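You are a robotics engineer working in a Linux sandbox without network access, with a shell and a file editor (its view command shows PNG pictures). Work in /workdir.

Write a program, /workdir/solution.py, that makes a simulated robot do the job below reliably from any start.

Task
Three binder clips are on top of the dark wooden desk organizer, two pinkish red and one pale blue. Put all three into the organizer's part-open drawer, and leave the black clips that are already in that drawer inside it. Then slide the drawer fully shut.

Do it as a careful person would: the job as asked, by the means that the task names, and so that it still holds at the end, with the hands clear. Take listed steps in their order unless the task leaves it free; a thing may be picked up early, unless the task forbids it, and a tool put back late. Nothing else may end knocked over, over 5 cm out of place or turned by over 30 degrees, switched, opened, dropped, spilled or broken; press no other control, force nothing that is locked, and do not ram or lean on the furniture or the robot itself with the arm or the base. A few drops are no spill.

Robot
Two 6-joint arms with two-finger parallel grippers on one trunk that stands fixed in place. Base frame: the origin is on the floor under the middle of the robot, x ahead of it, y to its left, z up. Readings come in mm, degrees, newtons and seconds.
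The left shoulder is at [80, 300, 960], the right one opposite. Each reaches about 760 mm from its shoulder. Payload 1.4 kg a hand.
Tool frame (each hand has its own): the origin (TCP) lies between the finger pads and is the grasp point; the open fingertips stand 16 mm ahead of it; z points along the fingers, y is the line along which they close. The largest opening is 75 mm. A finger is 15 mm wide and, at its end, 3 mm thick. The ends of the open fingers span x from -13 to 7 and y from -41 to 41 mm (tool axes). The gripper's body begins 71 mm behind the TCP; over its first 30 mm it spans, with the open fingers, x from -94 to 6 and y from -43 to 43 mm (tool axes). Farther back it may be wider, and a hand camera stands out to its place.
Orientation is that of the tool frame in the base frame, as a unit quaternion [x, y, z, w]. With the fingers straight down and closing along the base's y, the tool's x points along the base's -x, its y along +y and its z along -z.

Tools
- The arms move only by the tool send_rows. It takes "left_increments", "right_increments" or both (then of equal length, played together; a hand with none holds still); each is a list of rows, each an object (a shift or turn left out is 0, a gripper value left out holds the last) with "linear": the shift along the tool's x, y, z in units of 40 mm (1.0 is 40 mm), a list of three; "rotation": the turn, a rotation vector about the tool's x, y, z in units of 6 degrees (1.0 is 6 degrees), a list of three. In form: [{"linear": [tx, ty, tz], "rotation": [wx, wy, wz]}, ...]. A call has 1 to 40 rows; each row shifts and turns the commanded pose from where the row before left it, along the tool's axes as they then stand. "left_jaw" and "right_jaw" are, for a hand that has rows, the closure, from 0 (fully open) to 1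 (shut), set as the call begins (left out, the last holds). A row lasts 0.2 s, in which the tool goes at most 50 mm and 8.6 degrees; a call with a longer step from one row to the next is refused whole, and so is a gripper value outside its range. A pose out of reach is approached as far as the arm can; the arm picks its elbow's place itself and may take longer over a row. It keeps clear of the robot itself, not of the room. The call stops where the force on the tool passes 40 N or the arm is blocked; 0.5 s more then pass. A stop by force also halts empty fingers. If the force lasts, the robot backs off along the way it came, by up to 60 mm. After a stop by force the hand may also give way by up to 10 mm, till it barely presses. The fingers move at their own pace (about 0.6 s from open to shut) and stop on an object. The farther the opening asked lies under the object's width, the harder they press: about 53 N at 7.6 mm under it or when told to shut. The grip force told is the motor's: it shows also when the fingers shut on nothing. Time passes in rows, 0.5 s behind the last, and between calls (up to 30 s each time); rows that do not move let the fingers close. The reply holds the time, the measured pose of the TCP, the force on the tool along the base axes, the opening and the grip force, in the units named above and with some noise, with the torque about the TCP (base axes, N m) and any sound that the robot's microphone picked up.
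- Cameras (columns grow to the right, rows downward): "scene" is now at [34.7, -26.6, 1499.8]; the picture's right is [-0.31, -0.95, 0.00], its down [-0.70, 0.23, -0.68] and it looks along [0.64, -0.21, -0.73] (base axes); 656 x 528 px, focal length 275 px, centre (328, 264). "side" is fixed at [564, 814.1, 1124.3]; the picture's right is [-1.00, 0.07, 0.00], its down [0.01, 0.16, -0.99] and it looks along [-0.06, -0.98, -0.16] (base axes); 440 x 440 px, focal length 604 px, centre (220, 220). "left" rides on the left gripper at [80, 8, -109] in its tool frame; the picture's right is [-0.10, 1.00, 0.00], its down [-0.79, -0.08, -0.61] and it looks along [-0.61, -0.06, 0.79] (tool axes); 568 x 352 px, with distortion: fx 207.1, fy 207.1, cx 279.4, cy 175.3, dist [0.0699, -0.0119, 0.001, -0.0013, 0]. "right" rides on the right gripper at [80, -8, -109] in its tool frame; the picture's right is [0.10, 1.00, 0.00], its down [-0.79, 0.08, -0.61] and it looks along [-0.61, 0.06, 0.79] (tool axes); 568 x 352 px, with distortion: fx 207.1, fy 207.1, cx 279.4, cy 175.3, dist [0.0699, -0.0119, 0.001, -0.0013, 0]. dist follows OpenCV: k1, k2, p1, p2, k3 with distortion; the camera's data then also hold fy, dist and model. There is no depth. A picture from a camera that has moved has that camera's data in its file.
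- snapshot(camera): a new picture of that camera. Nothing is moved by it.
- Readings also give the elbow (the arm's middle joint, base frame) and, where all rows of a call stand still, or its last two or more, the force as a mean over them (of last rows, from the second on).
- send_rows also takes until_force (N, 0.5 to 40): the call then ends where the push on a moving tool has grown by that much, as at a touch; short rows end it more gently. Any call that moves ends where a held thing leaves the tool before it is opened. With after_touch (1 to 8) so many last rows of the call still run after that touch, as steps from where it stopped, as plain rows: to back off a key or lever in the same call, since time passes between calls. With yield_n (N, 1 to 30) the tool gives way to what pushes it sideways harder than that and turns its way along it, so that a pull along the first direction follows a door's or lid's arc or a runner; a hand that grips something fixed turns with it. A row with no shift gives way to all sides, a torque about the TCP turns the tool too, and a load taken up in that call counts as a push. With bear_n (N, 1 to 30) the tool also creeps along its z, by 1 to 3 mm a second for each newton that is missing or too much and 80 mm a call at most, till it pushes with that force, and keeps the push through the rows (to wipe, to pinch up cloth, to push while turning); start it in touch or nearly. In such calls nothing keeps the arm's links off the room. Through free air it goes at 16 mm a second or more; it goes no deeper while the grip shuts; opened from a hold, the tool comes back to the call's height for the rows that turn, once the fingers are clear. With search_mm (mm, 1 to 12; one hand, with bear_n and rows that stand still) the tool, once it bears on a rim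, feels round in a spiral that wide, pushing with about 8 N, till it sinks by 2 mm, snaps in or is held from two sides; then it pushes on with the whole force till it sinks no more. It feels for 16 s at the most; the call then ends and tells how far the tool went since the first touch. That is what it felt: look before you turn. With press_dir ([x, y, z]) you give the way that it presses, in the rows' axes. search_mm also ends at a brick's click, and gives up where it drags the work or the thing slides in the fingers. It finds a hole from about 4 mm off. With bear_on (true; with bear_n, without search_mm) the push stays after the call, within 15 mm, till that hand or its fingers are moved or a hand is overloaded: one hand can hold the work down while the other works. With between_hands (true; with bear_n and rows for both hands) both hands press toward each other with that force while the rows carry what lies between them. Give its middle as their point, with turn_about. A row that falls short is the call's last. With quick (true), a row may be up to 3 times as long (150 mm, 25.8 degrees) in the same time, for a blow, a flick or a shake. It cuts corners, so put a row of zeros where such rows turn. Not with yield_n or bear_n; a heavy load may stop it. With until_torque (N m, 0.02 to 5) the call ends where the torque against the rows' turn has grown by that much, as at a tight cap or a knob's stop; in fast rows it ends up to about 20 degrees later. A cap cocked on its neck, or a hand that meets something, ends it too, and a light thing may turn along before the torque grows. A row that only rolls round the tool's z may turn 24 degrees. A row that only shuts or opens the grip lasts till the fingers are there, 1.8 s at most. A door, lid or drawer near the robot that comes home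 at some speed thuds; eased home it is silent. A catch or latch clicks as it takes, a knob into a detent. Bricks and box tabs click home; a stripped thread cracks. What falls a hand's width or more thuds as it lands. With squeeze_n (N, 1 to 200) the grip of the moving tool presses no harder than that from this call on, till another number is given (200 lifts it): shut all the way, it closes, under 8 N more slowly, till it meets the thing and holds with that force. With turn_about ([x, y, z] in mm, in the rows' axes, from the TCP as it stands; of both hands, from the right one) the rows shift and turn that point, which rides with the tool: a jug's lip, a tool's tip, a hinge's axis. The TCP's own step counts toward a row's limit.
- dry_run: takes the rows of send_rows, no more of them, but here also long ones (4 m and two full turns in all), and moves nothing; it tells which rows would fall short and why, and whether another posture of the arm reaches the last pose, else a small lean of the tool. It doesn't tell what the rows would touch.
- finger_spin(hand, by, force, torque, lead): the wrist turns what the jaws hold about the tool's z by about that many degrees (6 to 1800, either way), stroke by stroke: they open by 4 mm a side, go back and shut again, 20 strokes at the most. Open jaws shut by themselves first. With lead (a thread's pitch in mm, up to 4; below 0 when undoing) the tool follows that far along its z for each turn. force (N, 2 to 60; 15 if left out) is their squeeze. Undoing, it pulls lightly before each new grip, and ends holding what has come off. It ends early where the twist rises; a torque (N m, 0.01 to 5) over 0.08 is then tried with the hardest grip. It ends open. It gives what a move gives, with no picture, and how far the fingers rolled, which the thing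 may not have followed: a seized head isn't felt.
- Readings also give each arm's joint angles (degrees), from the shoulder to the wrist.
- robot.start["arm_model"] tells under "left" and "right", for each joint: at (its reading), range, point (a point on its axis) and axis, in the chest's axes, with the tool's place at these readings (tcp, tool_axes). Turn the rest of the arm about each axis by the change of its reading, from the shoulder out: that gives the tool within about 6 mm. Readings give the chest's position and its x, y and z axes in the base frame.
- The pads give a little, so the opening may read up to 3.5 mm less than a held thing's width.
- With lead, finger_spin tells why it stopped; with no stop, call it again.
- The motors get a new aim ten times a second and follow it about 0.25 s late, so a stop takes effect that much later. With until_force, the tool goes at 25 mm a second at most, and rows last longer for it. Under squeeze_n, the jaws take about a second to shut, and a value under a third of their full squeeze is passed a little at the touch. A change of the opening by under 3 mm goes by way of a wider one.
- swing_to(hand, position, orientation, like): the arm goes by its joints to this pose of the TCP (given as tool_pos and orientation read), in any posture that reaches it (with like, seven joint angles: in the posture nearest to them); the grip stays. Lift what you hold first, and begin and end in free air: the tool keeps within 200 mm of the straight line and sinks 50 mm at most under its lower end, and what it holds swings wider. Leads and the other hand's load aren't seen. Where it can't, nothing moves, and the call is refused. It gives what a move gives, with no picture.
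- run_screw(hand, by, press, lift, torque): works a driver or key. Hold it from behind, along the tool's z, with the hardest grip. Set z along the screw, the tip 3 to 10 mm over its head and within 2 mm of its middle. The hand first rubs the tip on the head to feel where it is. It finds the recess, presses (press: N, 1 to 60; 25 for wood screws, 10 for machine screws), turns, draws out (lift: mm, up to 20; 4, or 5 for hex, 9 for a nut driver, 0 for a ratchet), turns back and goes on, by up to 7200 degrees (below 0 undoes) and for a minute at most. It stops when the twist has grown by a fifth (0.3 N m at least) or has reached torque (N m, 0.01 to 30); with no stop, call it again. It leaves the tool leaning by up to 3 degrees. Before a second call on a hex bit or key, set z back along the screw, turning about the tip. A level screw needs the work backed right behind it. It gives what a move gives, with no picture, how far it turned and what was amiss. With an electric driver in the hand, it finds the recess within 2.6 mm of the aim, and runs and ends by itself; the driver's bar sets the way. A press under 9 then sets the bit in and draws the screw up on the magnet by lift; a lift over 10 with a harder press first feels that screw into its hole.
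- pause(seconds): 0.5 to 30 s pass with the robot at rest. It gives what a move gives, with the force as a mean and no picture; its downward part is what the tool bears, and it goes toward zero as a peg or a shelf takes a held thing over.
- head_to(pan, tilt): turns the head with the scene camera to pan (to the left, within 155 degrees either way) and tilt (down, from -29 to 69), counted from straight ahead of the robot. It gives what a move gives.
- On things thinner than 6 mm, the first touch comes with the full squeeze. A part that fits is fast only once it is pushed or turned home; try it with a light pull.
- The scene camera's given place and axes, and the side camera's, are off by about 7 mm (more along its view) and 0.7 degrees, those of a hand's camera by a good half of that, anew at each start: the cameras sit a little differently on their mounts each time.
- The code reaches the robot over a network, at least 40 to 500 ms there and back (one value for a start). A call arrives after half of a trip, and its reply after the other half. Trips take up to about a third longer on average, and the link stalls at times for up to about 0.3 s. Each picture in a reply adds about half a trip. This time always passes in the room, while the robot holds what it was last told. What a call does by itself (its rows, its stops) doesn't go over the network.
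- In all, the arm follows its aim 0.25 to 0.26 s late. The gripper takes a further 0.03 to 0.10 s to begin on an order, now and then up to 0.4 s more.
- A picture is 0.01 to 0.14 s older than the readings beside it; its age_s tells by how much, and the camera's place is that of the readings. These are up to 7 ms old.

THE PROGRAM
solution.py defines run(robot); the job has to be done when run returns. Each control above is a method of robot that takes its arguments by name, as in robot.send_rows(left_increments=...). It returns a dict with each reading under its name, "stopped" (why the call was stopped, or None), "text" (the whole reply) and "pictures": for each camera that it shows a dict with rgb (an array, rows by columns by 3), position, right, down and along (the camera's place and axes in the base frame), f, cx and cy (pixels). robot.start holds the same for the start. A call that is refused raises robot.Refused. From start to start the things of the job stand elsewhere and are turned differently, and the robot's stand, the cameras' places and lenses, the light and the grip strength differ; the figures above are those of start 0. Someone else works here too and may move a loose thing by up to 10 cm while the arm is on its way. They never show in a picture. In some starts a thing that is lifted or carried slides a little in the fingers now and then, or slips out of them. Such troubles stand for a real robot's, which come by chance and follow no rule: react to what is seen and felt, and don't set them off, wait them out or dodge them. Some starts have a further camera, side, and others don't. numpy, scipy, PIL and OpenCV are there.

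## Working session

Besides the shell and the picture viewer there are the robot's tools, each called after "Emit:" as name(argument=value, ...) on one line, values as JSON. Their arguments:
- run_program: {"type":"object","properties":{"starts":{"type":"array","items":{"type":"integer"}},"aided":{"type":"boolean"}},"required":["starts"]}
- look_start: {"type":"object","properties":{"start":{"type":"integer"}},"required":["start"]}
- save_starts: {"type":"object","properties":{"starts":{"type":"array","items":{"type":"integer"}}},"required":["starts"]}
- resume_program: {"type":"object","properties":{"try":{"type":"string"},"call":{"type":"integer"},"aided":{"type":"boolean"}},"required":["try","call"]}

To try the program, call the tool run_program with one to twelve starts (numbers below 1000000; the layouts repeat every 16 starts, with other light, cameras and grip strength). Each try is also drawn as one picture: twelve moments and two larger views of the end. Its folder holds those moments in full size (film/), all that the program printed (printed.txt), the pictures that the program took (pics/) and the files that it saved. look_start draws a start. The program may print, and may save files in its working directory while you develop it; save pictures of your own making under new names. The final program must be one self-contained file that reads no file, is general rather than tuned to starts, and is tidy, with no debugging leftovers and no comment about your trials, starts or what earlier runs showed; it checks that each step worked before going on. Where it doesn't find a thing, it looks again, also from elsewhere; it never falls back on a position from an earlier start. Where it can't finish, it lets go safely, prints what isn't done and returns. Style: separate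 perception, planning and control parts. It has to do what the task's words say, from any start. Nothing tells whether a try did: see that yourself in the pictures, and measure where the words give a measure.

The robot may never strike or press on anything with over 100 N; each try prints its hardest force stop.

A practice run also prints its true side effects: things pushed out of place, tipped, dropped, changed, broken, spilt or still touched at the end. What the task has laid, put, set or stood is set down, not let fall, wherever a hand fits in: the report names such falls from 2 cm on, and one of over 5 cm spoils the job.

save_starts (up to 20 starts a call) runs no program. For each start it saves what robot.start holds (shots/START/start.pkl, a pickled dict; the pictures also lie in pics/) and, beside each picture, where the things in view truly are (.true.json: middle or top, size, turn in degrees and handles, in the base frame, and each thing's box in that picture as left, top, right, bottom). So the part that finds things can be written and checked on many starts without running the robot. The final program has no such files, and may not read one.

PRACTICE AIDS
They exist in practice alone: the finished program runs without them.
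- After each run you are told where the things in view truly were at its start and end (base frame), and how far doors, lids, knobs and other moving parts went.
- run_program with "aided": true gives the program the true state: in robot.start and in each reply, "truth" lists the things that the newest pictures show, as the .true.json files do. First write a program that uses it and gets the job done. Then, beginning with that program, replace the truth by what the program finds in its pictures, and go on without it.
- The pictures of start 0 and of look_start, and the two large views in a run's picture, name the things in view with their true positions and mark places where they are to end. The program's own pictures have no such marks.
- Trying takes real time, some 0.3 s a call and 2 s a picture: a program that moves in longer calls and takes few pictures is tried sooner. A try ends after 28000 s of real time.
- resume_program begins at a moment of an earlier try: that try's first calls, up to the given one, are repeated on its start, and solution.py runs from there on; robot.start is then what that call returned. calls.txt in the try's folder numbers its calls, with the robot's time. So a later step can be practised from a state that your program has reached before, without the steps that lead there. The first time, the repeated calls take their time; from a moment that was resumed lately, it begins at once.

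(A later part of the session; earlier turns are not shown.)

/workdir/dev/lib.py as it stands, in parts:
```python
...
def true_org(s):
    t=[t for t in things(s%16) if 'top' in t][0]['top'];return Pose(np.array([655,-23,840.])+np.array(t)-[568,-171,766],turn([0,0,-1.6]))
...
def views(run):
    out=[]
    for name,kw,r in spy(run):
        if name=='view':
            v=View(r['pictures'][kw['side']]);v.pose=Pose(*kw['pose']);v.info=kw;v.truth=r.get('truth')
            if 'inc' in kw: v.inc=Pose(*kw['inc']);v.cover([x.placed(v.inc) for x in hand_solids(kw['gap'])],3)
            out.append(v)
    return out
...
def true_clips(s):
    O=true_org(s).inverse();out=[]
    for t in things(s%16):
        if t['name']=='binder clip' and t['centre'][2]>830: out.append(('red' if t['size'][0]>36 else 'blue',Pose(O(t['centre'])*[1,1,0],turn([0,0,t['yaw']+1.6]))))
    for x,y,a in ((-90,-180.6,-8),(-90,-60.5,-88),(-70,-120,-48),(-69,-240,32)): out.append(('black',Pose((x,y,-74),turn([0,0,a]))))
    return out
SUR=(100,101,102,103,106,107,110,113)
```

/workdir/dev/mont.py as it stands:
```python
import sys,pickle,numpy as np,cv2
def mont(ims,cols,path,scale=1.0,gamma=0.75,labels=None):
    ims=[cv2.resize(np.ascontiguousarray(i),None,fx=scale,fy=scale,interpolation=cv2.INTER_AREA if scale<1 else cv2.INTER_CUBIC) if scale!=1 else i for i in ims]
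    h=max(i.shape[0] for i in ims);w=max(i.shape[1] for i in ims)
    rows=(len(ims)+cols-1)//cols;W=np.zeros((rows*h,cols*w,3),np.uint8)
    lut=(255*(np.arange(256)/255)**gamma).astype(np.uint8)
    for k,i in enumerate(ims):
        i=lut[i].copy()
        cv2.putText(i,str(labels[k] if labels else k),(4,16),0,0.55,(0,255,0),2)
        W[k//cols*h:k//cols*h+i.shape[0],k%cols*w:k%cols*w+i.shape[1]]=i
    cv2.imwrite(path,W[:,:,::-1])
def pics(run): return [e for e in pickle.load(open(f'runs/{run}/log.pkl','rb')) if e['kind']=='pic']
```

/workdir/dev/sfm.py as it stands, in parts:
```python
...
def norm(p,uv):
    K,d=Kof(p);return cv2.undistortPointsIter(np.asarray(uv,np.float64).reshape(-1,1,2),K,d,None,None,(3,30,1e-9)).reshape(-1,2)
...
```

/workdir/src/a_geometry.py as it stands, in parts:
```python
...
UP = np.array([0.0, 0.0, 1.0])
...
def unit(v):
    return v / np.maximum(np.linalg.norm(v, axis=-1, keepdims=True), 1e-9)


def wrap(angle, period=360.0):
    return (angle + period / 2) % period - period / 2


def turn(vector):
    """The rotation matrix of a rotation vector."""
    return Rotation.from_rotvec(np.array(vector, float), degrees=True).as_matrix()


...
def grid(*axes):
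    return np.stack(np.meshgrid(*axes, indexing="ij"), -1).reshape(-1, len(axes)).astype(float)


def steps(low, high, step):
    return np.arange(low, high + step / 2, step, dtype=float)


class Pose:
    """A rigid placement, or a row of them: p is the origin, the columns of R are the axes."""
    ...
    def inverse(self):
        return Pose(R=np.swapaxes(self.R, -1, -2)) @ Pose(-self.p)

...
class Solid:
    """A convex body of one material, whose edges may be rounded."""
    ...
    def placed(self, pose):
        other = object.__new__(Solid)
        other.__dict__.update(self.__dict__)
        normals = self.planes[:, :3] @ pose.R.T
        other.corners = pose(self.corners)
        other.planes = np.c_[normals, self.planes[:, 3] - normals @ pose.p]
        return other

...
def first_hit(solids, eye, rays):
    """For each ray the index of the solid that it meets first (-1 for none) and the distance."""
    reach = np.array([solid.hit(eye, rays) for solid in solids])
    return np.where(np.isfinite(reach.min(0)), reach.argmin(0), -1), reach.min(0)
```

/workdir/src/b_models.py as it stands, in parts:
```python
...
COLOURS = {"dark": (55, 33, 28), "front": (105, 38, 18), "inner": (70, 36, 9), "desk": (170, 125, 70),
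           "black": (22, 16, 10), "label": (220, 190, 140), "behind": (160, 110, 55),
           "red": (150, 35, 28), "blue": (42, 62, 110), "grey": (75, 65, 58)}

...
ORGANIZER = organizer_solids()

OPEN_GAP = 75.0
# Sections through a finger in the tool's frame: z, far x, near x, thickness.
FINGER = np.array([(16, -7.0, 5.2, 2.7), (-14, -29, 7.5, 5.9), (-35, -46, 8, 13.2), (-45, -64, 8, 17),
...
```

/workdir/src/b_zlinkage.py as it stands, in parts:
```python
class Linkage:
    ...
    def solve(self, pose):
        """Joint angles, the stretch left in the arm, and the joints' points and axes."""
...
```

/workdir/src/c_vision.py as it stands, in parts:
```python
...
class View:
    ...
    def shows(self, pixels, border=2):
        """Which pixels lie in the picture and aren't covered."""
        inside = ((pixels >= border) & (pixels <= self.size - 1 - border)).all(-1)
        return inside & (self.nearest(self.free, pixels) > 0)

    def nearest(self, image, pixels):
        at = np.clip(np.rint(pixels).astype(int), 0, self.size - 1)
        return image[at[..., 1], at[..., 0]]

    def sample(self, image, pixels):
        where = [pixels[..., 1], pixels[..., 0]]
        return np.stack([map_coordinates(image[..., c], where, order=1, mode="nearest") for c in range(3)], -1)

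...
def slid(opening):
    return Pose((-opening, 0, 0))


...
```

View /workdir/v/a.png

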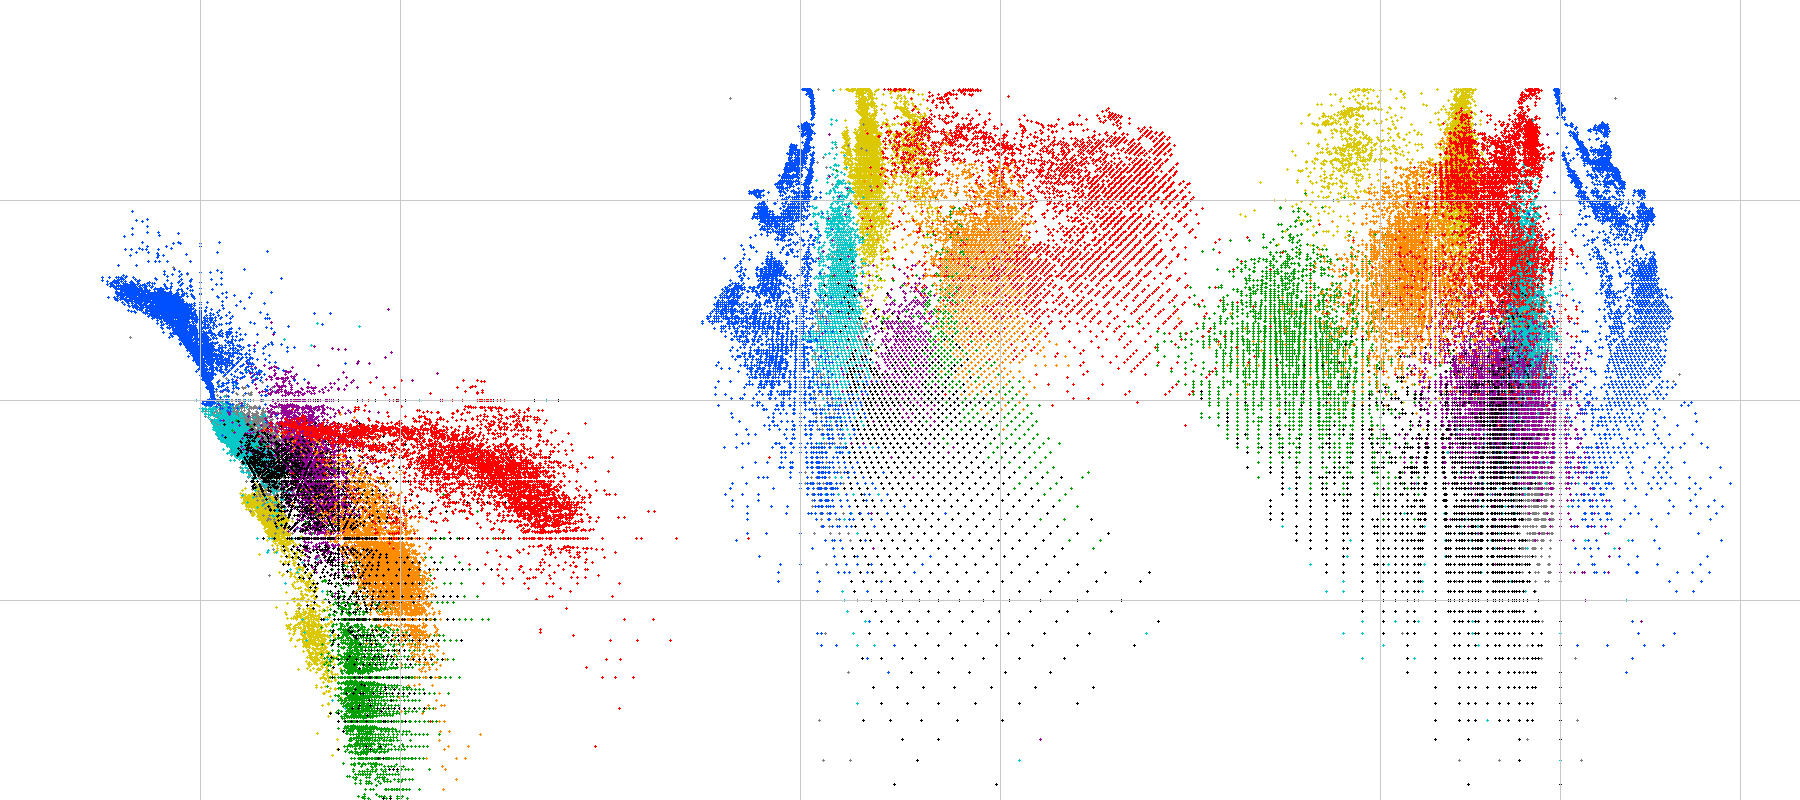

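```bash
cd /workdir; python - <<'E'
s=open('src/b_models.py').read()
s=s.replace('''           "black": (22, 16, 10), "label": (220, 190, 140), "behind": (160, 110, 55),
           "red": (150, 35, 28), "blue": (42, 62, 110), "grey": (75, 65, 58)}''','''           "black": (22, 16, 10), "label": (220, 190, 140), "behind": (160, 110, 55), "grey": (75, 65, 58)}''')
s=s.replace('''OPEN_GAP = 75.0
''','''
@dataclass(eq=False)
class Kind:
    """A kind of loose thing. Its frame has the origin under its middle when it stands upright."""
    colour: str
    count: int
    size: tuple
    corners: np.ndarray
    wires: np.ndarray
    rests: list

    def box(self):
        length, width, height = self.size
        return Solid.box((-length / 2, length / 2), (-width / 2, width / 2), (0, height), "grey", 2.0, "loose")


def clip_kind(colour, count, length):
    """A binder clip: a prism with two wire handles, which rests upright, on a side or on an end."""
    corners = [(x, y, z) for x in (-length / 2, length / 2) for y, z in ((-10.75, 0), (10.75, 0), (0, 18.8))]
    handle = np.array([(-0.25 * length, 2.5, 16), (-6, 9.5, 35.5), (6, 9.5, 35.5), (0.25 * length, 2.5, 16)])
    wires = [handle[k:k + 2] * [1, side, 1] for side in (-1, 1) for k in range(3)]
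    rests = [Pose(), Pose((0, 7, 10.75), turn((92, 0, 0))), Pose((-7, 0, length / 2), turn((0, 90, 0)))]
    return Kind(colour, count, (length, 21.5, 36), np.array(corners), np.array(wires), rests)


RED, BLUE, BLACK = clip_kind("red", 2, 41), clip_kind("blue", 1, 32), clip_kind("black", 6, 32)
CASE = Kind("grey", 1, (165, 62, 40),
            np.vstack([grid((-82.5 + a, 82.5 - a), (-31 + b, 31 - b), (c, 40 - c))
                       for a, b, c in ((0, 13, 10), (13, 0, 10), (4, 4, 10), (13, 13, 0))]),
            np.zeros((0, 2, 3)), [Pose()])


@dataclass(eq=False)
class Thing:
    """A loose thing where it is believed to be; weight tells how well it was seen there."""
    kind: Kind
    pose: Pose
    weight: float = 0.0

    @property
    def middle(self):
        return self.pose((0, 0, 0.3 * self.kind.size[2]))

    def solid(self):
        return self.kind.box().placed(self.pose)


OPEN_GAP = 75.0
''')
open('src/b_models.py','w').write(s)
E
cat > src/e_things.py <<'E'


# ======================================================================================
# Perception: the loose things
# ======================================================================================

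def likeness(rgb, colour):
    """How well each pixel has the colour, from 0 to 1."""
    logs = np.log(rgb + 3)
    warm, cool, bright = logs[..., 0] - logs[..., 1], logs[..., 2] - logs[..., 1], logs.max(-1)
    if colour == "red":
        margins = [(warm + cool - np.interp(bright, (3.8, 4.6, 5.4), (0.85, 0.52, 0.1))) / 0.3]
    elif colour == "blue":
        margins = [(cool - warm + np.interp(bright, (3.4, 4.4), (0.0, 0.14))) / 0.2]
    elif colour == "black":
        margins = [(cool - warm + 1.5) / 0.5, (4.6 - bright) / 0.4, (0.9 - warm) / 0.3]
    else:
        margins = [(0.36 - warm) / 0.12, (warm - cool + 0.05) / 0.15, (cool + 0.5) / 0.15]
    return np.clip(0.5 + np.min(margins, 0), 0, 1).astype(np.float32)


def facing_axes(eye, spots):
    """Two axes across the line of sight to each spot."""
    sight = unit(spots - eye)
    across = unit(np.cross(sight, UP + [1e-3, 0, 0]))
    return np.stack([across, np.cross(sight, across)], -2)


class Patch:
    """The part of a picture around a spot, resampled as if the camera looked straight at it."""

    HALF = 40
    RING = cv2.getStructuringElement(cv2.MORPH_ELLIPSE, (11, 11))

    def __init__(self, view, kind, spot, level, solids):
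        self.kind, self.spot, self.level, self.eye = kind, spot, level, view.pose.p
        self.scale = max(kind.size[0], 41) / 41
        self.axes = facing_axes(self.eye, spot)
        self.distance = np.linalg.norm(spot - self.eye)
        self.blur = self.distance / view.focal[0] / self.scale
        side = steps(-self.HALF, self.HALF, 1)
        points = spot + self.scale * grid(side, side)[:, ::-1] @ self.axes
        rays, pixels = unit(points - self.eye), view.pixels(points)
        reach = np.minimum(first_hit(solids, self.eye, rays)[1], self.distance)
        hidden = (reach < self.distance - 12 * self.scale) & (self.eye[2] + reach * rays[:, 2] > level + 3)
        shape = (len(side), len(side))
        self.valid = cv2.erode((view.shows(pixels) & ~hidden).reshape(shape).astype(np.float32), np.ones((3, 3)))
        rgb = view.sample(view.rgb, pixels).reshape(*shape, 3)
        self.like = likeness(cv2.GaussianBlur(rgb, (0, 0), 0.4 * self.blur), kind.colour) * self.valid
        self.grey = np.log(rgb.mean(-1) + 25)

    def flat(self, points):
        """Where points lie in the patch."""
        offsets = points - self.eye
        depth = offsets @ (self.spot - self.eye) / self.distance ** 2
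        return offsets @ self.axes.T / depth[..., None] / self.scale + self.HALF

    def pose(self, rest, x):
        """The thing in one of its rests, shifted by x[:2] and turned by x[2]."""
        return Pose((*(self.spot[:2] + x[:2]), self.level), turn(UP * x[2])) @ rest

    def masks(self, pose):
        """The thing's silhouette, and the same with a rim around it."""
        fine = np.zeros(3 * np.array(self.like.shape), np.uint8)
        hull = cv2.convexHull(np.rint((3 * self.flat(pose(self.kind.corners)) + 1) * 8).astype(np.int32))
        cv2.fillConvexPoly(fine, hull, 255, shift=3)
        body = cv2.resize(fine, self.like.shape, interpolation=cv2.INTER_AREA).astype(np.float32) / 255
        return body, cv2.dilate(body, self.RING)

    def overlap(self, pose, weigh=lambda image, mask: (image * mask).sum()):
        """How well the silhouette and the coloured area agree, from 0 to 1."""
        body, rimmed = self.masks(pose)
        inside = weigh(self.like, body)
        return inside / (weigh(0.85 * self.valid + 0.15, body) + weigh(self.like, rimmed) - inside + 1)

    def wire_evidence(self, pose):
        """How plainly thin lines show where the thing has its wires, from 0 to 1."""
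        ends = self.flat(pose(self.kind.wires.reshape(-1, 3))).reshape(-1, 2, 2)
        across = unit(ends[:, 1] - ends[:, 0])[:, ::-1] * [1, -1]
        points = np.linspace(ends[:, 0], ends[:, 1], 7, axis=1)[:, 1:-1]

        def at(image, aside):
            spots = points + aside * across[:, None]
            return map_coordinates(image, [spots[..., 1], spots[..., 0]], order=1, mode="nearest")

        width = max(1.8, 1.6 * self.blur)
        lines = []
        for aside in steps(-2, 2, 0.5):
            sides = np.array([at(self.grey, aside) - at(self.grey, aside + side) for side in (-width, width)])
            lines.append(np.maximum(sides.min(0), -sides.max(0)).clip(0, 0.25))
        free = at(self.valid * (1 - cv2.dilate(self.masks(pose)[0], np.ones((5, 5)))), 0)
        return float((np.array(lines) * free).sum(-1).max(0).sum() / 0.25 / (free.sum() + 6))

    def rough_fits(self, rest, turns):
        """For the thing in this rest, the turns and shifts at which it best covers the coloured area."""
        fits = []
        for angle in turns:
            pose = self.pose(rest, np.array([0, 0, angle]))
            overlaps = self.overlap(pose, lambda image, mask: cv2.filter2D(image, -1, mask, borderType=cv2.BORDER_CONSTANT))
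            near = overlaps[self.HALF - 12:self.HALF + 13, self.HALF - 12:self.HALF + 13]
            shift = np.array(np.unravel_index(near.argmax(), near.shape))[::-1] - 12
            slopes = self.flat(self.spot + np.eye(3)[:2]) - self.HALF
            fits.append((near.max(), np.r_[np.linalg.solve(slopes.T, shift), angle]))
        scores = np.array([score for score, _ in fits])
        peaks = np.flatnonzero((scores >= np.roll(scores, 1)) & (scores >= np.roll(scores, -1)))
        return [(scores[k], rest, fits[k][1]) for k in peaks]

    def fit(self):
        """The thing's likeliest pose, how well it agrees with the picture, and how much of it shows."""
        rough = [fit for k, rest in enumerate(self.kind.rests)
                 for fit in self.rough_fits(rest, steps(0, 345, 15) if k else steps(0, 165, 15))]
        best = max(score for score, _, _ in rough)
        results = []
        for score, rest, x in rough:
            if score >= min(best, max(0.85 * best, 0.4)):
                simplex = x + np.vstack([np.zeros(3), np.diag([1.5 * self.scale, 1.5 * self.scale, 8])])
                found = minimize(lambda x: -self.overlap(self.pose(rest, x)), x, method="Nelder-Mead",
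                                 options={"initial_simplex": simplex, "xatol": 0.4, "fatol": 2e-3})
                pose = self.pose(rest, found.x)
                merit = -found.fun + 0.25 * self.wire_evidence(pose) + 0.04 * (rest is self.kind.rests[0])
                results.append((merit, pose, -found.fun))
        _, pose, overlap = max(results, key=lambda result: result[0])
        body = self.masks(pose)[0]
        return pose, overlap, (body * self.valid).sum() / (body.sum() + 1)


def unhidden(view, spots, solids, margin):
    """Which of the spots the picture shows."""
    offsets = spots - view.pose.p
    free = first_hit(solids, view.pose.p, unit(offsets))[1] > np.linalg.norm(offsets, axis=1) - margin
    return free & (offsets @ view.pose.R[:, 2] > 30) & view.shows(view.pixels(spots), 4)


def find_things(view, kind, ground, solids):
    """The things of a kind that rest on the ground (points on level surfaces) among the solids."""
    length, rise = kind.size[0], 0.3 * kind.size[2]
    spots = ground + rise * UP
    spots = spots[unhidden(view, spots, solids, 3)]
    like = likeness(cv2.GaussianBlur(view.rgb, (0, 0), 0.7), kind.colour) * view.free
    circle = np.c_[np.cos(np.arange(12) * np.pi / 6), np.sin(np.arange(12) * np.pi / 6)]
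    around = circle @ facing_axes(view.pose.p, spots)
    near, wide, far = (view.nearest(like, view.pixels(spots[:, None] + share * length * around)).mean(1)
                       for share in (0.1, 0.3, 0.7))
    response = near + 0.3 * wide - 1.3 * far
    sights = unit(spots - view.pose.p)
    things = []
    for _ in range(kind.count + 3):
        if not len(spots) or response.max() < 0.4:
            break
        spot = spots[response.argmax()]
        response[np.linalg.norm(spots - spot, axis=1) < 0.6 * length] = 0
        pose, overlap, shown = Patch(view, kind, spot, spot[2] - rise, solids).fit()
        if overlap > 0.55 and shown > 0.3:
            distance = np.linalg.norm(spot - view.pose.p)
            things.append(Thing(kind, pose, overlap ** 2 * shown ** 2 * 200 / max(distance, 150)))
            things[-1].info = (overlap, shown, distance)
    things.sort(key=lambda thing: -thing.weight)
    sights = [unit(thing.middle - view.pose.p) for thing in things]
    return [thing for k, thing in enumerate(things)
            if all(np.linalg.norm(np.cross(other.middle - view.pose.p, sights[k])) > 12 for other in things[:k])]
E
cat > /tmp/t6.py <<'E'
import sys; sys.path.insert(0,'dev')
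from lib import *
def lev(x,y,z,st=4): return grid(steps(*x,st),steps(*y,st),[z])
TOP=lev((-92,92),(-305,305),0);FL=lev((-143,-25),(-272,-28),-74);DESK=lev((-163,-92),(-15,330),-90)
sol=[x.placed(slid(80) if x.part=='drawer' else Pose()) for x in ORGANIZER]
O=true_org(0).inverse();casep=Pose(O([607,-127,840]),turn([0,0,-88+1.6]));print(casep.p)
def yaw(P): return np.degrees(np.arctan2(P.R[1,0],P.R[0,0]))
kinds=sys.argv[1].split(',')
for s in SUR[:int(sys.argv[2])]:
    for i,v in enumerate(views(f'009_start{s}')):
        t0=time.time();out=[];cl=true_clips(s)+[('grey',casep)]
        for K,G in ((RED,np.vstack([TOP,FL,DESK])),(BLUE,np.vstack([TOP,FL,DESK])),(BLACK,FL),(CASE,TOP)):
            if K.colour not in kinds: continue
            for t in find_things(v,K,G,sol+([] if K is CASE else [Thing(CASE,casep).solid()])):
                c,P=min(((c,P) for c,P in cl if c==K.colour),key=lambda a:np.linalg.norm(a[1].p-t.pose.p));e=np.linalg.norm(P.p-t.pose.p)
                up=t.pose.R[2,2]>.9
                out.append(f"{K.colour[:3]} {'' if up else 'LYING '}{e:.0f}/{wrap(yaw(t.pose)-yaw(P),180):.0f} ({t.info[0]:.2f},{t.info[1]:.1f})"+(f' FALSE{t.pose.p.round()}' if e>20 else ''))
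        print(s,i,'%.1fs'%(time.time()-t0),' | '.join(out))
E
python /tmp/t6.py red,blue 8
```

```text
[ -45.08 -105.3     0.  ]
100 0 3.6s red 2/1 (0.75,1.0) | red LYING 14/-4 (0.71,1.0) | red 309/14 (0.66,1.0) FALSE[  27. -221.    0.] | red 166/-33 (0.65,1.0) FALSE[ 47. -71.   0.] | blu 2/-0 (0.84,1.0) | blu 506/75 (0.70,1.0) FALSE[  63. -263.    0.]
100 1 3.6s red 1/-7 (0.87,1.0) | red 1/2 (0.82,1.0) | red 205/6 (0.71,0.6) FALSE[  43. -113.    0.] | blu 390/50 (0.68,1.0) FALSE[  72. -146.    0.] | blu 3/-7 (0.68,0.4)
100 2 3.2s red 1/-6 (0.88,1.0) | red 2/0 (0.90,1.0) | red 448/82 (0.59,1.0) FALSE[ 115. -345.    0.] | red LYING 148/35 (0.65,0.4) FALSE[ 52. -49.  11.] | blu 1/1 (0.93,1.0) | blu LYING 467/56 (0.72,0.8) FALSE[  67. -223.   11.]
100 3 3.5s red 1/1 (0.90,1.0) | red 1/-2 (0.90,1.0) | red 152/-10 (0.68,1.0) FALSE[ 43. -57.   0.] | blu 0/2 (0.93,1.0) | blu 362/-9 (0.63,0.9) FALSE[  79. -117.    0.]
100 4 2.0s red 1/-2 (0.94,1.0) | red 1/1 (0.93,1.0) | red LYING 141/23 (0.76,0.8) FALSE[ 39. -47.  11.] | blu LYING 225/-19 (0.70,1.0) FALSE[114.  33.  16.]
100 5 3.5s red 2/-3 (0.89,1.0) | red 2/1 (0.84,1.0) | red 300/5 (0.74,0.9) FALSE[ -19. -213.    0.] | blu 478/76 (0.67,0.9) FALSE[  68. -234.    0.] | blu 5/3 (0.68,1.0)
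100 6 3.6s red 3/0 (0.91,1.0) | red 2/-0 (0.89,1.0) | red LYING 291/85 (0.84,0.8) FALSE[ -33. -202.   20.] | blu LYING 304/-77 (0.72,1.0) FALSE[121. -49.  16.] | blu 454/68 (0.66,1.0) FALSE[  57. -212.    0.] | blu 4/12 (0.74,1.0)
100 7 4.5s red 287/38 (0.74,1.0) FALSE[  11. -200.    0.] | red 358/-54 (0.70,1.0) FALSE[  18. -271.    0.] | red 304/14 (0.64,1.0) FALSE[ -13. -217.    0.] | red 309/26 (0.64,1.0) FALSE[  15. -222.    0.] | blu 376/60 (0.71,0.9) FALSE[  69. -132.    0.] | blu 485/77 (0.68,0.9) FALSE[  75. -241.    0.] | blu 460/78 (0.62,1.0) FALSE[  67. -217.    0.]
100 8 2.2s blu 384/67 (0.70,0.9) FALSE[  90. -138.    0.] | blu 348/59 (0.62,1.0) FALSE[  89. -101.    0.]
101 0 3.5s red 1/-1 (0.85,1.0) | red 3/-3 (0.77,1.0) | red 382/-48 (0.71,1.0) FALSE[  30. -221.    0.] | red 231/85 (0.67,1.0) FALSE[ 66. -72.   0.] | blu 1/-3 (0.83,1.0) | blu LYING 450/21 (0.67,1.0) FALSE[  98. -312.   16.]
101 1 3.4s red 2/-1 (0.85,1.0) | red 2/-5 (0.89,1.0) | red 212/82 (0.70,0.9) FALSE[ 50. -53.   0.] | red 268/-64 (0.67,0.7) FALSE[  42. -108.    0.] | blu 2/0 (0.93,1.0) | blu 259/-68 (0.69,1.0) FALSE[102. -86.   0.]
101 2 3.8s red 1/1 (0.88,1.0) | blu 2/-5 (0.86,1.0) | blu 336/-2 (0.68,0.9) FALSE[  67. -200.    0.] | blu LYING 305/6 (0.71,0.8) FALSE[  59. -170.   11.]
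101 3 3.5s red 2/-2 (0.82,1.0) | red LYING 209/70 (0.71,1.0) FALSE[ 33. -47.  11.] | blu 2/-4 (0.86,1.0) | blu 251/-58 (0.62,1.0) FALSE[ 82. -92.   0.]
101 4 3.0s red LYING 209/-28 (0.66,0.6) FALSE[ 46. -50.  11.] | blu 1/2 (0.95,1.0) | blu LYING 195/-10 (0.72,1.0) FALSE[109.  41.  16.]
101 5 3.5s red 3/-0 (0.88,1.0) | red LYING 384/-36 (0.78,1.0) FALSE[ -25. -214.   20.] | red 3/-4 (0.88,0.8) | blu 2/-2 (0.90,1.0) | blu 347/15 (0.69,1.0) FALSE[  65. -214.    0.]
101 6 3.2s red 2/2 (0.92,1.0) | red 4/-1 (0.89,1.0) | blu 3/-2 (0.91,1.0) | blu LYING 335/4 (0.71,0.9) FALSE[  45. -209.   16.]
101 7 3.7s red 361/-41 (0.70,1.0) FALSE[  13. -199.    0.] | red 423/74 (0.67,1.0) FALSE[  25. -262.    0.] | blu 9/-3 (0.88,0.8) | blu 268/-11 (0.66,1.0) FALSE[  75. -118.    0.]
101 8 2.9s red 393/7 (0.63,0.6) FALSE[  30. -233.    0.] | red LYING 244/-64 (0.73,0.5) FALSE[ 41. -84.  11.] | red 223/-47 (0.70,0.5) FALSE[ 47. -64.   0.] | blu LYING 386/38 (0.84,0.8) FALSE[  72. -253.   11.]
102 0 3.6s red 2/-4 (0.84,1.0) | red 2/-2 (0.83,1.0) | red 166/11 (0.58,1.0) FALSE[ 54. -69.   0.] | red 345/-73 (0.58,1.0) FALSE[  36. -247.    0.] | red 314/53 (0.60,0.9) FALSE[  -2. -212.    0.] | blu 3/-1 (0.84,1.0) | blu LYING 356/72 (0.72,1.0) FALSE[  86. -310.   16.] | blu LYING 374/-75 (0.67,1.0) FALSE[ 130. -309.   11.]
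102 1 3.4s red 2/-1 (0.88,1.0) | red 3/2 (0.74,1.0) | red LYING 142/53 (0.70,1.0) FALSE[ 44. -44.  11.] | blu 3/-4 (0.80,1.0) | blu 191/42 (0.66,1.0) FALSE[116. -85.   0.] | blu 357/45 (0.59,1.0) FALSE[  90. -309.    0.]
102 2 3.3s red 1/-1 (0.88,1.0) | red 2/1 (0.84,1.0) | red 443/8 (0.59,1.0) FALSE[ 115. -340.    0.] | red 147/-56 (0.58,0.3) FALSE[ 67. -48.   0.] | blu 3/3 (0.88,1.0) | blu LYING 221/-64 (0.72,0.8) FALSE[  58. -175.   11.]
102 3 2.6s red 2/1 (0.83,1.0) | red 2/-0 (0.82,1.0) | red LYING 147/53 (0.72,1.0) FALSE[ 35. -49.  11.] | blu 3/0 (0.87,1.0) | blu 174/-81 (0.63,1.0) FALSE[  73. -108.    0.]
102 4 3.0s red 148/-86 (0.75,1.0) FALSE[ 53. -51.   0.] | red 1/0 (0.75,0.3) | blu 2/-2 (0.85,1.0) | blu LYING 150/-44 (0.78,1.0) FALSE[107.  36.  16.] | blu 189/50 (0.68,0.9) FALSE[107. -93.   0.]
102 5 2.8s red 2/1 (0.85,1.0) | red 315/-69 (0.70,0.7) FALSE[ -20. -210.    0.] | red 11/33 (0.69,0.4) | blu 4/-4 (0.88,0.8) | blu 265/-47 (0.68,1.0) FALSE[  62. -221.    0.]
102 6 2.8s red 4/-0 (0.88,0.8) | red LYING 302/-28 (0.75,0.5) FALSE[ -21. -195.   20.] | red 20/53 (0.75,0.5) FALSE[ 11. 289.   0.] | blu 2/-3 (0.91,1.0) | blu 250/-75 (0.66,0.9) FALSE[  64. -204.    0.]
102 7 3.5s red 300/-45 (0.77,1.0) FALSE[  11. -200.    0.] | red LYING 237/-38 (0.61,1.0) FALSE[  94. -134.   20.] | red 366/23 (0.56,0.7) FALSE[  21. -267.    0.] | blu 189/-67 (0.69,1.0) FALSE[  68. -131.    0.]
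102 8 1.2s blu 199/-55 (0.70,0.9) FALSE[  85. -131.    0.]
103 0 3.2s red 5/1 (0.76,1.0) | red 1/5 (0.72,1.0) | red 197/26 (0.66,1.0) FALSE[ 63. -74.   0.] | red 267/55 (0.74,0.7) FALSE[  31. -165.    0.] | blu 2/-17 (0.72,1.0) | blu LYING 570/-86 (0.68,1.0) FALSE[ 106. -308.   16.]
103 1 3.2s red 2/-8 (0.79,1.0) | red 4/11 (0.81,0.8) | red 188/37 (0.71,1.0) FALSE[ 56. -68.   0.] | blu 1/1 (0.83,1.0) | blu 365/-73 (0.62,1.0) FALSE[ 92. -91.   0.] | blu LYING 560/82 (0.63,1.0) FALSE[  72. -308.   16.]
103 2 3.5s red 2/7 (0.84,1.0) | red 0/-5 (0.87,1.0) | blu 1/1 (0.91,1.0) | blu 425/2 (0.70,0.9) FALSE[  60. -171.    0.]
103 3 4.3s red 2/5 (0.84,1.0) | red 180/42 (0.71,1.0) FALSE[ 49. -62.   0.] | red 3/7 (0.79,0.5) | blu 1/-2 (0.90,1.0) | blu 364/-40 (0.61,1.0) FALSE[ 76. -98.   0.]
103 4 2.3s red 2/3 (0.92,1.0) | red LYING 167/-72 (0.59,0.4) FALSE[ 47. -48.  11.] | blu LYING 269/-33 (0.69,1.0) FALSE[110.  41.  16.]
103 5 2.8s red 4/3 (0.84,1.0) | red 310/66 (0.78,0.8) FALSE[  25. -211.    0.] | red 154/39 (0.63,1.0) FALSE[-79. 241.   0.] | red 5/-20 (0.80,0.7) | blu 3/-3 (0.87,1.0) | blu 469/-1 (0.67,1.0) FALSE[  61. -217.    0.]
103 6 3.0s red 4/1 (0.84,1.0) | red 4/10 (0.81,1.0) | red LYING 299/51 (0.84,0.7) FALSE[ -25. -207.   20.] | blu 361/-3 (0.69,1.0) FALSE[ 75. -95.   0.] | blu 457/15 (0.71,0.8) FALSE[  48. -208.    0.]
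103 7 3.6s red 343/82 (0.74,1.0) FALSE[  34. -243.    0.] | red 293/63 (0.69,1.0) FALSE[  29. -193.    0.] | red 317/67 (0.65,1.0) FALSE[  29. -217.    0.] | red 10/26 (0.64,0.4) | blu 495/1 (0.70,0.9) FALSE[  74. -239.    0.] | blu 390/-88 (0.68,0.9) FALSE[  62. -132.    0.] | blu 429/-12 (0.61,1.0) FALSE[  43. -180.    0.]
103 8 3.2s red 339/-54 (0.77,0.6) FALSE[  37. -238.    0.] | red 196/52 (0.76,0.5) FALSE[ 51. -80.   0.] | red 181/69 (0.71,0.5) FALSE[ 51. -63.   0.] | blu 386/-51 (0.65,0.8) FALSE[  81. -120.    0.]
106 0 3.4s red 3/1 (0.86,1.0) | red 1/-8 (0.82,1.0) | red 228/-71 (0.68,1.0) FALSE[  38. -120.    0.] | red 179/25 (0.60,1.0) FALSE[ 56. -70.   0.] | blu 1/-5 (0.87,1.0) | blu LYING 343/-11 (0.72,1.0) FALSE[132. -56.  16.] | blu LYING 582/78 (0.68,1.0) FALSE[ 104. -316.   16.]
106 1 3.4s red 2/-2 (0.90,1.0) | red 162/81 (0.73,0.9) FALSE[ 52. -53.   0.] | red 204/-79 (0.71,0.9) FALSE[ 46. -96.   0.] | red 238/-78 (0.71,0.7) FALSE[  40. -130.    0.] | blu 361/17 (0.69,1.0) FALSE[ 89. -93.   0.] | blu 400/2 (0.61,1.0) FALSE[  58. -139.    0.] | blu LYING 578/11 (0.64,1.0) FALSE[  74. -317.   16.] | blu 1/-2 (0.75,0.4)
106 2 3.0s red 2/-2 (0.89,1.0) | red 3/2 (0.85,1.0) | blu 1/-1 (0.93,1.0) | blu 463/80 (0.66,0.9) FALSE[  64. -202.    0.]
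106 3 2.8s red 2/-1 (0.78,1.0) | red 6/0 (0.70,1.0) | red 169/-88 (0.73,1.0) FALSE[ 46. -61.   0.] | blu 1/-1 (0.88,1.0) | blu 359/30 (0.61,1.0) FALSE[ 69. -96.   0.]
106 4 3.1s red LYING 160/-47 (0.74,1.0) FALSE[ 43. -51.  11.] | blu LYING 244/87 (0.80,1.0) FALSE[105.  41.  16.] | blu 539/30 (0.86,0.7) FALSE[  78. -277.    0.]
106 5 2.8s red LYING 316/22 (0.84,1.0) FALSE[ -16. -203.   20.] | red 4/8 (0.78,1.0) | red 193/-87 (0.70,0.6) FALSE[ 51. -84.   0.] | red 13/67 (0.62,0.3) | blu 2/4 (0.92,1.0) | blu 465/-77 (0.67,1.0) FALSE[  61. -205.    0.]
106 6 2.7s red 2/-2 (0.90,1.0) | red 3/6 (0.81,1.0) | red LYING 314/18 (0.76,0.5) FALSE[   4. -204.   11.] | blu LYING 463/90 (0.72,0.8) FALSE[  35. -207.   16.] | blu 2/1 (0.89,0.7)
106 7 3.4s red 306/-55 (0.67,1.0) FALSE[  10. -197.    0.] | red 327/-52 (0.65,1.0) FALSE[  19. -219.    0.] | red 377/16 (0.63,1.0) FALSE[  24. -269.    0.] | blu 505/-66 (0.73,1.0) FALSE[  73. -244.    0.] | blu 391/-86 (0.69,0.9) FALSE[  57. -131.    0.]
106 8 2.9s red 175/-60 (0.77,0.7) FALSE[ 51. -67.   0.] | red 346/-11 (0.72,0.7) FALSE[  35. -238.    0.] | blu 383/-83 (0.67,0.9) FALSE[  70. -120.    0.]
107 0 3.1s red 2/-12 (0.80,1.0) | red 3/-0 (0.78,1.0) | red 316/-38 (0.69,1.0) FALSE[  28. -218.    0.] | red 179/-44 (0.67,1.0) FALSE[ 36. -80.   0.] | blu 2/6 (0.81,1.0) | blu LYING 333/81 (0.70,1.0) FALSE[131. -53.  16.] | blu LYING 566/-39 (0.65,1.0) FALSE[  81. -307.   16.]
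107 1 2.9s red 1/-3 (0.90,1.0) | red 3/-0 (0.82,1.0) | red 155/-87 (0.73,0.9) FALSE[ 47. -54.   0.] | blu 1/-3 (0.88,0.7) | blu 360/-14 (0.69,1.0) FALSE[ 87. -96.   0.]
107 2 2.6s red 1/-4 (0.91,1.0) | red 3/2 (0.88,1.0) | blu 1/1 (0.93,1.0) | blu LYING 424/13 (0.70,0.9) FALSE[  58. -166.   11.]
107 3 2.6s red 1/-3 (0.90,1.0) | red 1/2 (0.88,1.0) | red 162/-62 (0.69,1.0) FALSE[ 46. -61.   0.] | blu 1/1 (0.95,1.0)
107 4 3.3s red 155/-38 (0.75,0.8) FALSE[ 50. -54.   0.] | red 1/1 (0.88,0.6) | red 399/-27 (0.56,0.7) FALSE[ 100. -292.    0.] | blu LYING 239/11 (0.78,1.0) FALSE[106.  38.  16.] | blu LYING 521/-10 (0.85,0.9) FALSE[  73. -262.   11.] | blu 358/-75 (0.68,0.9) FALSE[107. -89.   0.]
107 5 3.0s red 2/5 (0.84,1.0) | red 3/-5 (0.86,1.0) | red 313/-34 (0.73,1.0) FALSE[ -21. -213.    0.] | blu 2/-2 (0.86,1.0)
107 6 2.9s red 2/8 (0.84,1.0) | red 3/-5 (0.87,1.0) | red LYING 299/61 (0.82,0.7) FALSE[ -20. -199.   20.] | blu 3/-3 (0.87,1.0) | blu 469/-0 (0.71,0.9) FALSE[  68. -211.    0.]
107 7 3.5s red LYING 301/-37 (0.72,1.0) FALSE[   9. -204.   11.] | red 364/65 (0.63,0.5) FALSE[  20. -266.    0.] | blu 486/24 (0.69,0.9) FALSE[  73. -227.    0.] | blu 395/4 (0.67,1.0) FALSE[  68. -136.    0.]
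107 8 2.0s red 160/-39 (0.65,0.4) FALSE[ 45. -59.   0.] | blu 393/10 (0.69,0.9) FALSE[  80. -132.    0.] | blu 354/-27 (0.61,1.0) FALSE[100. -87.   0.]
110 0 3.1s red LYING 35/12 (0.75,1.0) FALSE[-83.  37.  20.] | red 4/15 (0.74,1.0) | red 275/-80 (0.69,1.0) FALSE[  29. -221.    0.] | red 154/-1 (0.65,1.0) FALSE[ 50. -71.   0.] | blu LYING 11/1 (0.79,1.0) | blu LYING 492/-21 (0.71,1.0) FALSE[  89. -313.   16.]
110 1 2.5s red 5/6 (0.85,0.8) | red 1/-2 (0.84,0.7) | red 159/72 (0.77,0.9) FALSE[ 51. -77.   0.] | blu 1/-0 (0.84,1.0) | blu 291/-43 (0.66,0.9) FALSE[ 76. -97.   0.]
110 2 2.5s red 1/0 (0.94,1.0) | red 1/8 (0.86,1.0) | red 398/-6 (0.61,0.9) FALSE[ 117. -317.    0.] | blu 1/1 (0.90,1.0) | blu LYING 363/19 (0.66,0.8) FALSE[  63. -185.   11.]
110 3 2.4s red 1/1 (0.91,1.0) | red 1/5 (0.90,1.0) | red LYING 137/65 (0.77,1.0) FALSE[ 40. -56.  11.] | blu 1/-1 (0.86,1.0) | blu 281/-13 (0.63,1.0) FALSE[ 83. -82.   0.]
110 4 2.7s red 2/6 (0.85,1.0) | red LYING 136/-73 (0.78,0.7) FALSE[ 43. -52.  11.] | red 383/77 (0.69,0.8) FALSE[ 107. -305.    0.] | blu LYING 213/24 (0.80,1.0) FALSE[105.  37.  16.] | blu 477/-34 (0.73,0.9) FALSE[  88. -298.    0.] | blu LYING 425/2 (0.80,0.7) FALSE[  71. -248.   16.]
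110 5 2.5s red 2/-2 (0.91,1.0) | red 2/2 (0.88,1.0) | blu 2/-0 (0.91,1.0) | blu 414/31 (0.68,1.0) FALSE[  70. -237.    0.]
110 6 2.5s red 2/0 (0.94,1.0) | red 267/-89 (0.79,0.9) FALSE[  20. -214.    0.] | red 258/-63 (0.73,0.8) FALSE[ -20. -214.    0.] | blu 3/-0 (0.91,1.0) | blu 409/36 (0.66,1.0) FALSE[  72. -231.    0.]
110 7 2.7s red LYING 285/-80 (0.78,1.0) FALSE[  20. -233.   11.] | red 248/-58 (0.67,1.0) FALSE[  13. -197.    0.] | red 3/-2 (0.91,0.9) | blu 404/40 (0.69,0.9) FALSE[  70. -227.    0.] | blu 326/20 (0.70,0.9) FALSE[  74. -139.    0.] | blu 3/-6 (0.66,0.3)
110 8 2.0s blu 336/30 (0.69,0.9) FALSE[ 107. -132.    0.] | blu LYING 284/-31 (0.64,1.0) FALSE[104. -70.  11.] | blu 295/33 (0.62,1.0) FALSE[103. -86.   0.]
113 0 3.0s red 2/0 (0.82,1.0) | red 1/-2 (0.78,1.0) | red 381/-67 (0.70,1.0) FALSE[  35. -243.    0.] | red 240/65 (0.64,1.0) FALSE[ 64. -74.   0.] | blu 1/12 (0.82,1.0) | blu 222/50 (0.62,1.0) FALSE[  53. -186.    0.] | blu 344/46 (0.60,1.0) FALSE[  98. -299.    0.]
113 1 2.9s red 2/-0 (0.88,1.0) | red LYING 245/89 (0.75,1.0) FALSE[ 42. -93.  11.] | red 2/-0 (0.83,0.6) | red 263/85 (0.82,0.7) FALSE[  40. -114.    0.] | blu 1/-2 (0.85,1.0) | blu 171/-16 (0.68,1.0) FALSE[111. -88.   0.] | blu LYING 350/-33 (0.63,1.0) FALSE[  74. -313.   16.]
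113 2 2.5s red 1/-0 (0.88,1.0) | red 1/2 (0.92,1.0) | red 291/-87 (0.69,0.3) FALSE[  35. -147.    0.] | blu 0/-7 (0.89,0.9) | blu 208/66 (0.70,0.8) FALSE[  55. -170.    0.]
113 3 2.6s red 2/4 (0.88,1.0) | red 1/2 (0.91,1.0) | red LYING 170/90 (0.73,1.0) FALSE[ -2. -30.  20.] | blu 1/-2 (0.91,1.0) | blu 159/28 (0.64,1.0) FALSE[  71. -108.    0.]
113 4 2.5s red 1/0 (0.91,1.0) | red LYING 193/15 (0.65,0.9) FALSE[ 28. -40.  11.] | blu 2/0 (0.92,1.0) | blu LYING 132/-29 (0.71,1.0) FALSE[113.  33.  16.]
113 5 3.0s red 3/-2 (0.92,1.0) | red LYING 329/16 (0.83,0.8) FALSE[ -19. -201.   20.] | red 6/3 (0.73,1.0) | blu 156/35 (0.70,1.0) FALSE[  75. -101.    0.] | blu 240/41 (0.69,0.9) FALSE[  52. -206.    0.]
113 6 2.9s red 2/-1 (0.93,1.0) | red 6/10 (0.63,1.0) | red LYING 326/30 (0.80,0.6) FALSE[ -17. -198.   21.] | blu 3/1 (0.90,0.9) | blu LYING 239/78 (0.75,0.9) FALSE[  36. -208.   16.]
113 7 3.4s red 332/-84 (0.67,1.0) FALSE[  26. -193.    0.] | red 398/61 (0.66,1.0) FALSE[  18. -264.    0.] | blu 214/69 (0.65,1.0) FALSE[  40. -182.    0.] | blu 178/52 (0.70,1.0) FALSE[  62. -134.    0.] | blu 284/68 (0.70,0.9) FALSE[  75. -244.    0.]
113 8 2.6s red LYING 226/-85 (0.77,0.6) FALSE[ 41. -72.  11.] | red 370/-17 (0.65,0.6) FALSE[  25. -234.    0.] | blu 177/70 (0.70,0.9) FALSE[  69. -129.    0.] | blu LYING 291/-76 (0.69,0.4) FALSE[  73. -252.   11.]
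```

```bash
cd /workdir; python - <<'E'
s=open('src/e_things.py').read()
s=s.replace("(0.85, 0.52, 0.1))) / 0.3]","(0.85, 0.52, 0.1))) / 0.3,\n                   (warm - cool - 0.4) / 0.2, (0.15 - cool) / 0.15]")
s=s.replace("(0.0, 0.14))) / 0.2]","(0.0, 0.14))) / 0.2,\n                   (0.55 - cool - warm) / 0.15]")
s=s.replace('''        if overlap > 0.55 and shown > 0.3:
''','''        supported = np.linalg.norm(ground - Thing(kind, pose).middle + rise * UP, axis=1)
        if overlap > 0.55 and shown > 0.3 and np.linalg.norm((ground - Thing(kind, pose).middle)[supported.argmin(), :2]) < 4:
''')
open('src/e_things.py','w').write(s)
E
cat > /tmp/t6.py <<'E'
import sys; sys.path.insert(0,'dev')
from lib import *
from multiprocessing import Pool
def lev(x,y,z,st=4): return grid(steps(*x,st),steps(*y,st),[z])
TOP=lev((-92,92),(-305,305),0);FL=lev((-143,-25),(-272,-28),-74);DESK=lev((-163,-92),(-15,330),-90)
sol=[x.placed(slid(80) if x.part=='drawer' else Pose()) for x in ORGANIZER]
O=true_org(0).inverse();casep=Pose(O([607,-127,840]),turn([0,0,-88+1.6]))
def yaw(P): return np.degrees(np.arctan2(P.R[1,0],P.R[0,0]))
kinds=sys.argv[1].split(',')
def one(s):
    out=[]
    for i,v in enumerate(views(f'009_start{s}')):
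        cl=true_clips(s)+[('grey',casep)]
        for K,G in ((RED,np.vstack([TOP,FL,DESK])),(BLUE,np.vstack([TOP,FL,DESK])),(BLACK,FL),(CASE,TOP)):
            if K.colour not in kinds: continue
            for t in find_things(v,K,G,sol+([] if K is CASE else [Thing(CASE,casep).solid()])):
                c,P=min(((c,P) for c,P in cl if c==K.colour),key=lambda a:np.linalg.norm(a[1].p-t.pose.p));e=np.linalg.norm(Thing(K,P).middle-t.middle)
                px=v.pixels(t.middle).astype(int);r=int(K.size[0]*1.1*v.focal[0]/t.info[2])+4
                im=cv2.getRectSubPix(v.rgb.astype(np.uint8),(2*r,2*r),tuple(map(float,px)))
                out.append((s,i,K.colour,t.pose.R[2,2]>.9,e,wrap(yaw(t.pose)-yaw(P),180),*t.info,t.middle.round(),cv2.resize(im,(150,150))))
    return out
if __name__=='__main__':
    cv2.setNumThreads(1);t0=time.time()
    R=sum(Pool(2).map(one,SUR),[]);print(time.time()-t0)
    for k in kinds:
        for i in range(9):
            g=[r for r in R if r[2]==k and r[1]==i and r[4]<15]
            if g: print(k,i,'n',len(g),'lying',sum(not r[3] for r in g),'err med/max %.1f %.1f'%(np.median([r[4] for r in g]),max(r[4] for r in g)),'yaw %.0f %.0f'%(np.median([abs(r[5]) for r in g]),max(abs(r[5]) for r in g)),'q %.2f min %.2f'%(np.median([r[6] for r in g]),min(r[6] for r in g)))
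    F=sorted([r for r in R if r[4]>=15],key=lambda r:-r[6]);print('false',len(F))
    for r in F[:12]: print(r[:3],'%.0f q%.2f s%.2f'%(r[4],r[6],r[7]),r[9])
    if F: mont([r[-1] for r in F[:36]],12,'v/a.png',labels=['%.2f'%r[6] for r in F])
E
OMP_NUM_THREADS=1 python /tmp/t6.py red,blue
```

```text
86.86451530456543
red 0 n 15 lying 1 err med/max 2.1 4.6 yaw 2 15 q 0.78 min 0.71
red 1 n 15 lying 0 err med/max 1.7 5.2 yaw 2 11 q 0.85 min 0.74
red 2 n 15 lying 1 err med/max 1.2 14.6 yaw 2 7 q 0.88 min 0.84
red 3 n 15 lying 2 err med/max 1.8 14.6 yaw 2 7 q 0.88 min 0.70
red 4 n 7 lying 0 err med/max 1.1 2.4 yaw 2 6 q 0.91 min 0.75
red 5 n 16 lying 1 err med/max 3.4 13.0 yaw 3 67 q 0.85 min 0.62
red 6 n 14 lying 0 err med/max 2.4 6.4 yaw 2 10 q 0.89 min 0.63
red 7 n 2 lying 0 err med/max 6.6 10.0 yaw 14 26 q 0.77 min 0.64
blue 0 n 8 lying 1 err med/max 1.5 11.4 yaw 5 17 q 0.83 min 0.72
blue 1 n 8 lying 0 err med/max 1.3 3.5 yaw 1 7 q 0.84 min 0.67
blue 2 n 8 lying 0 err med/max 1.3 2.5 yaw 1 6 q 0.91 min 0.87
blue 3 n 8 lying 0 err med/max 1.1 2.6 yaw 1 3 q 0.89 min 0.83
blue 4 n 3 lying 0 err med/max 0.8 0.9 yaw 2 2 q 0.88 min 0.87
blue 5 n 7 lying 0 err med/max 2.5 5.0 yaw 3 8 q 0.87 min 0.63
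blue 6 n 7 lying 0 err med/max 3.7 8.3 yaw 3 51 q 0.85 min 0.71
blue 7 n 1 lying 1 err med/max 8.8 8.8 yaw 13 13 q 0.69 min 0.69
false 30
(106, 4, 'blue') 539 q0.82 s0.73 [  79. -277.   11.]
(110, 4, 'blue') 473 q0.76 s0.95 [  95. -290.   11.]
(110, 0, 'red') 20 q0.75 s1.00 [-72.  39.  21.]
(102, 6, 'red') 20 q0.75 s0.54 [ 11. 289.  11.]
(102, 5, 'blue') 270 q0.68 s0.99 [  73. -221.   11.]
(106, 2, 'blue') 515 q0.67 s1.00 [  82. -252.   10.]
(110, 1, 'blue') 313 q0.66 s0.89 [  95. -113.   11.]
(102, 7, 'blue') 194 q0.66 s0.95 [  83. -125.   11.]
(106, 8, 'blue') 376 q0.65 s1.00 [  75. -112.   10.]
(102, 6, 'blue') 260 q0.65 s0.96 [  81. -206.   11.]
(110, 2, 'blue') 425 q0.65 s0.94 [  83. -243.   11.]
(110, 3, 'blue') 378 q0.65 s0.99 [  95. -187.   11.]
```

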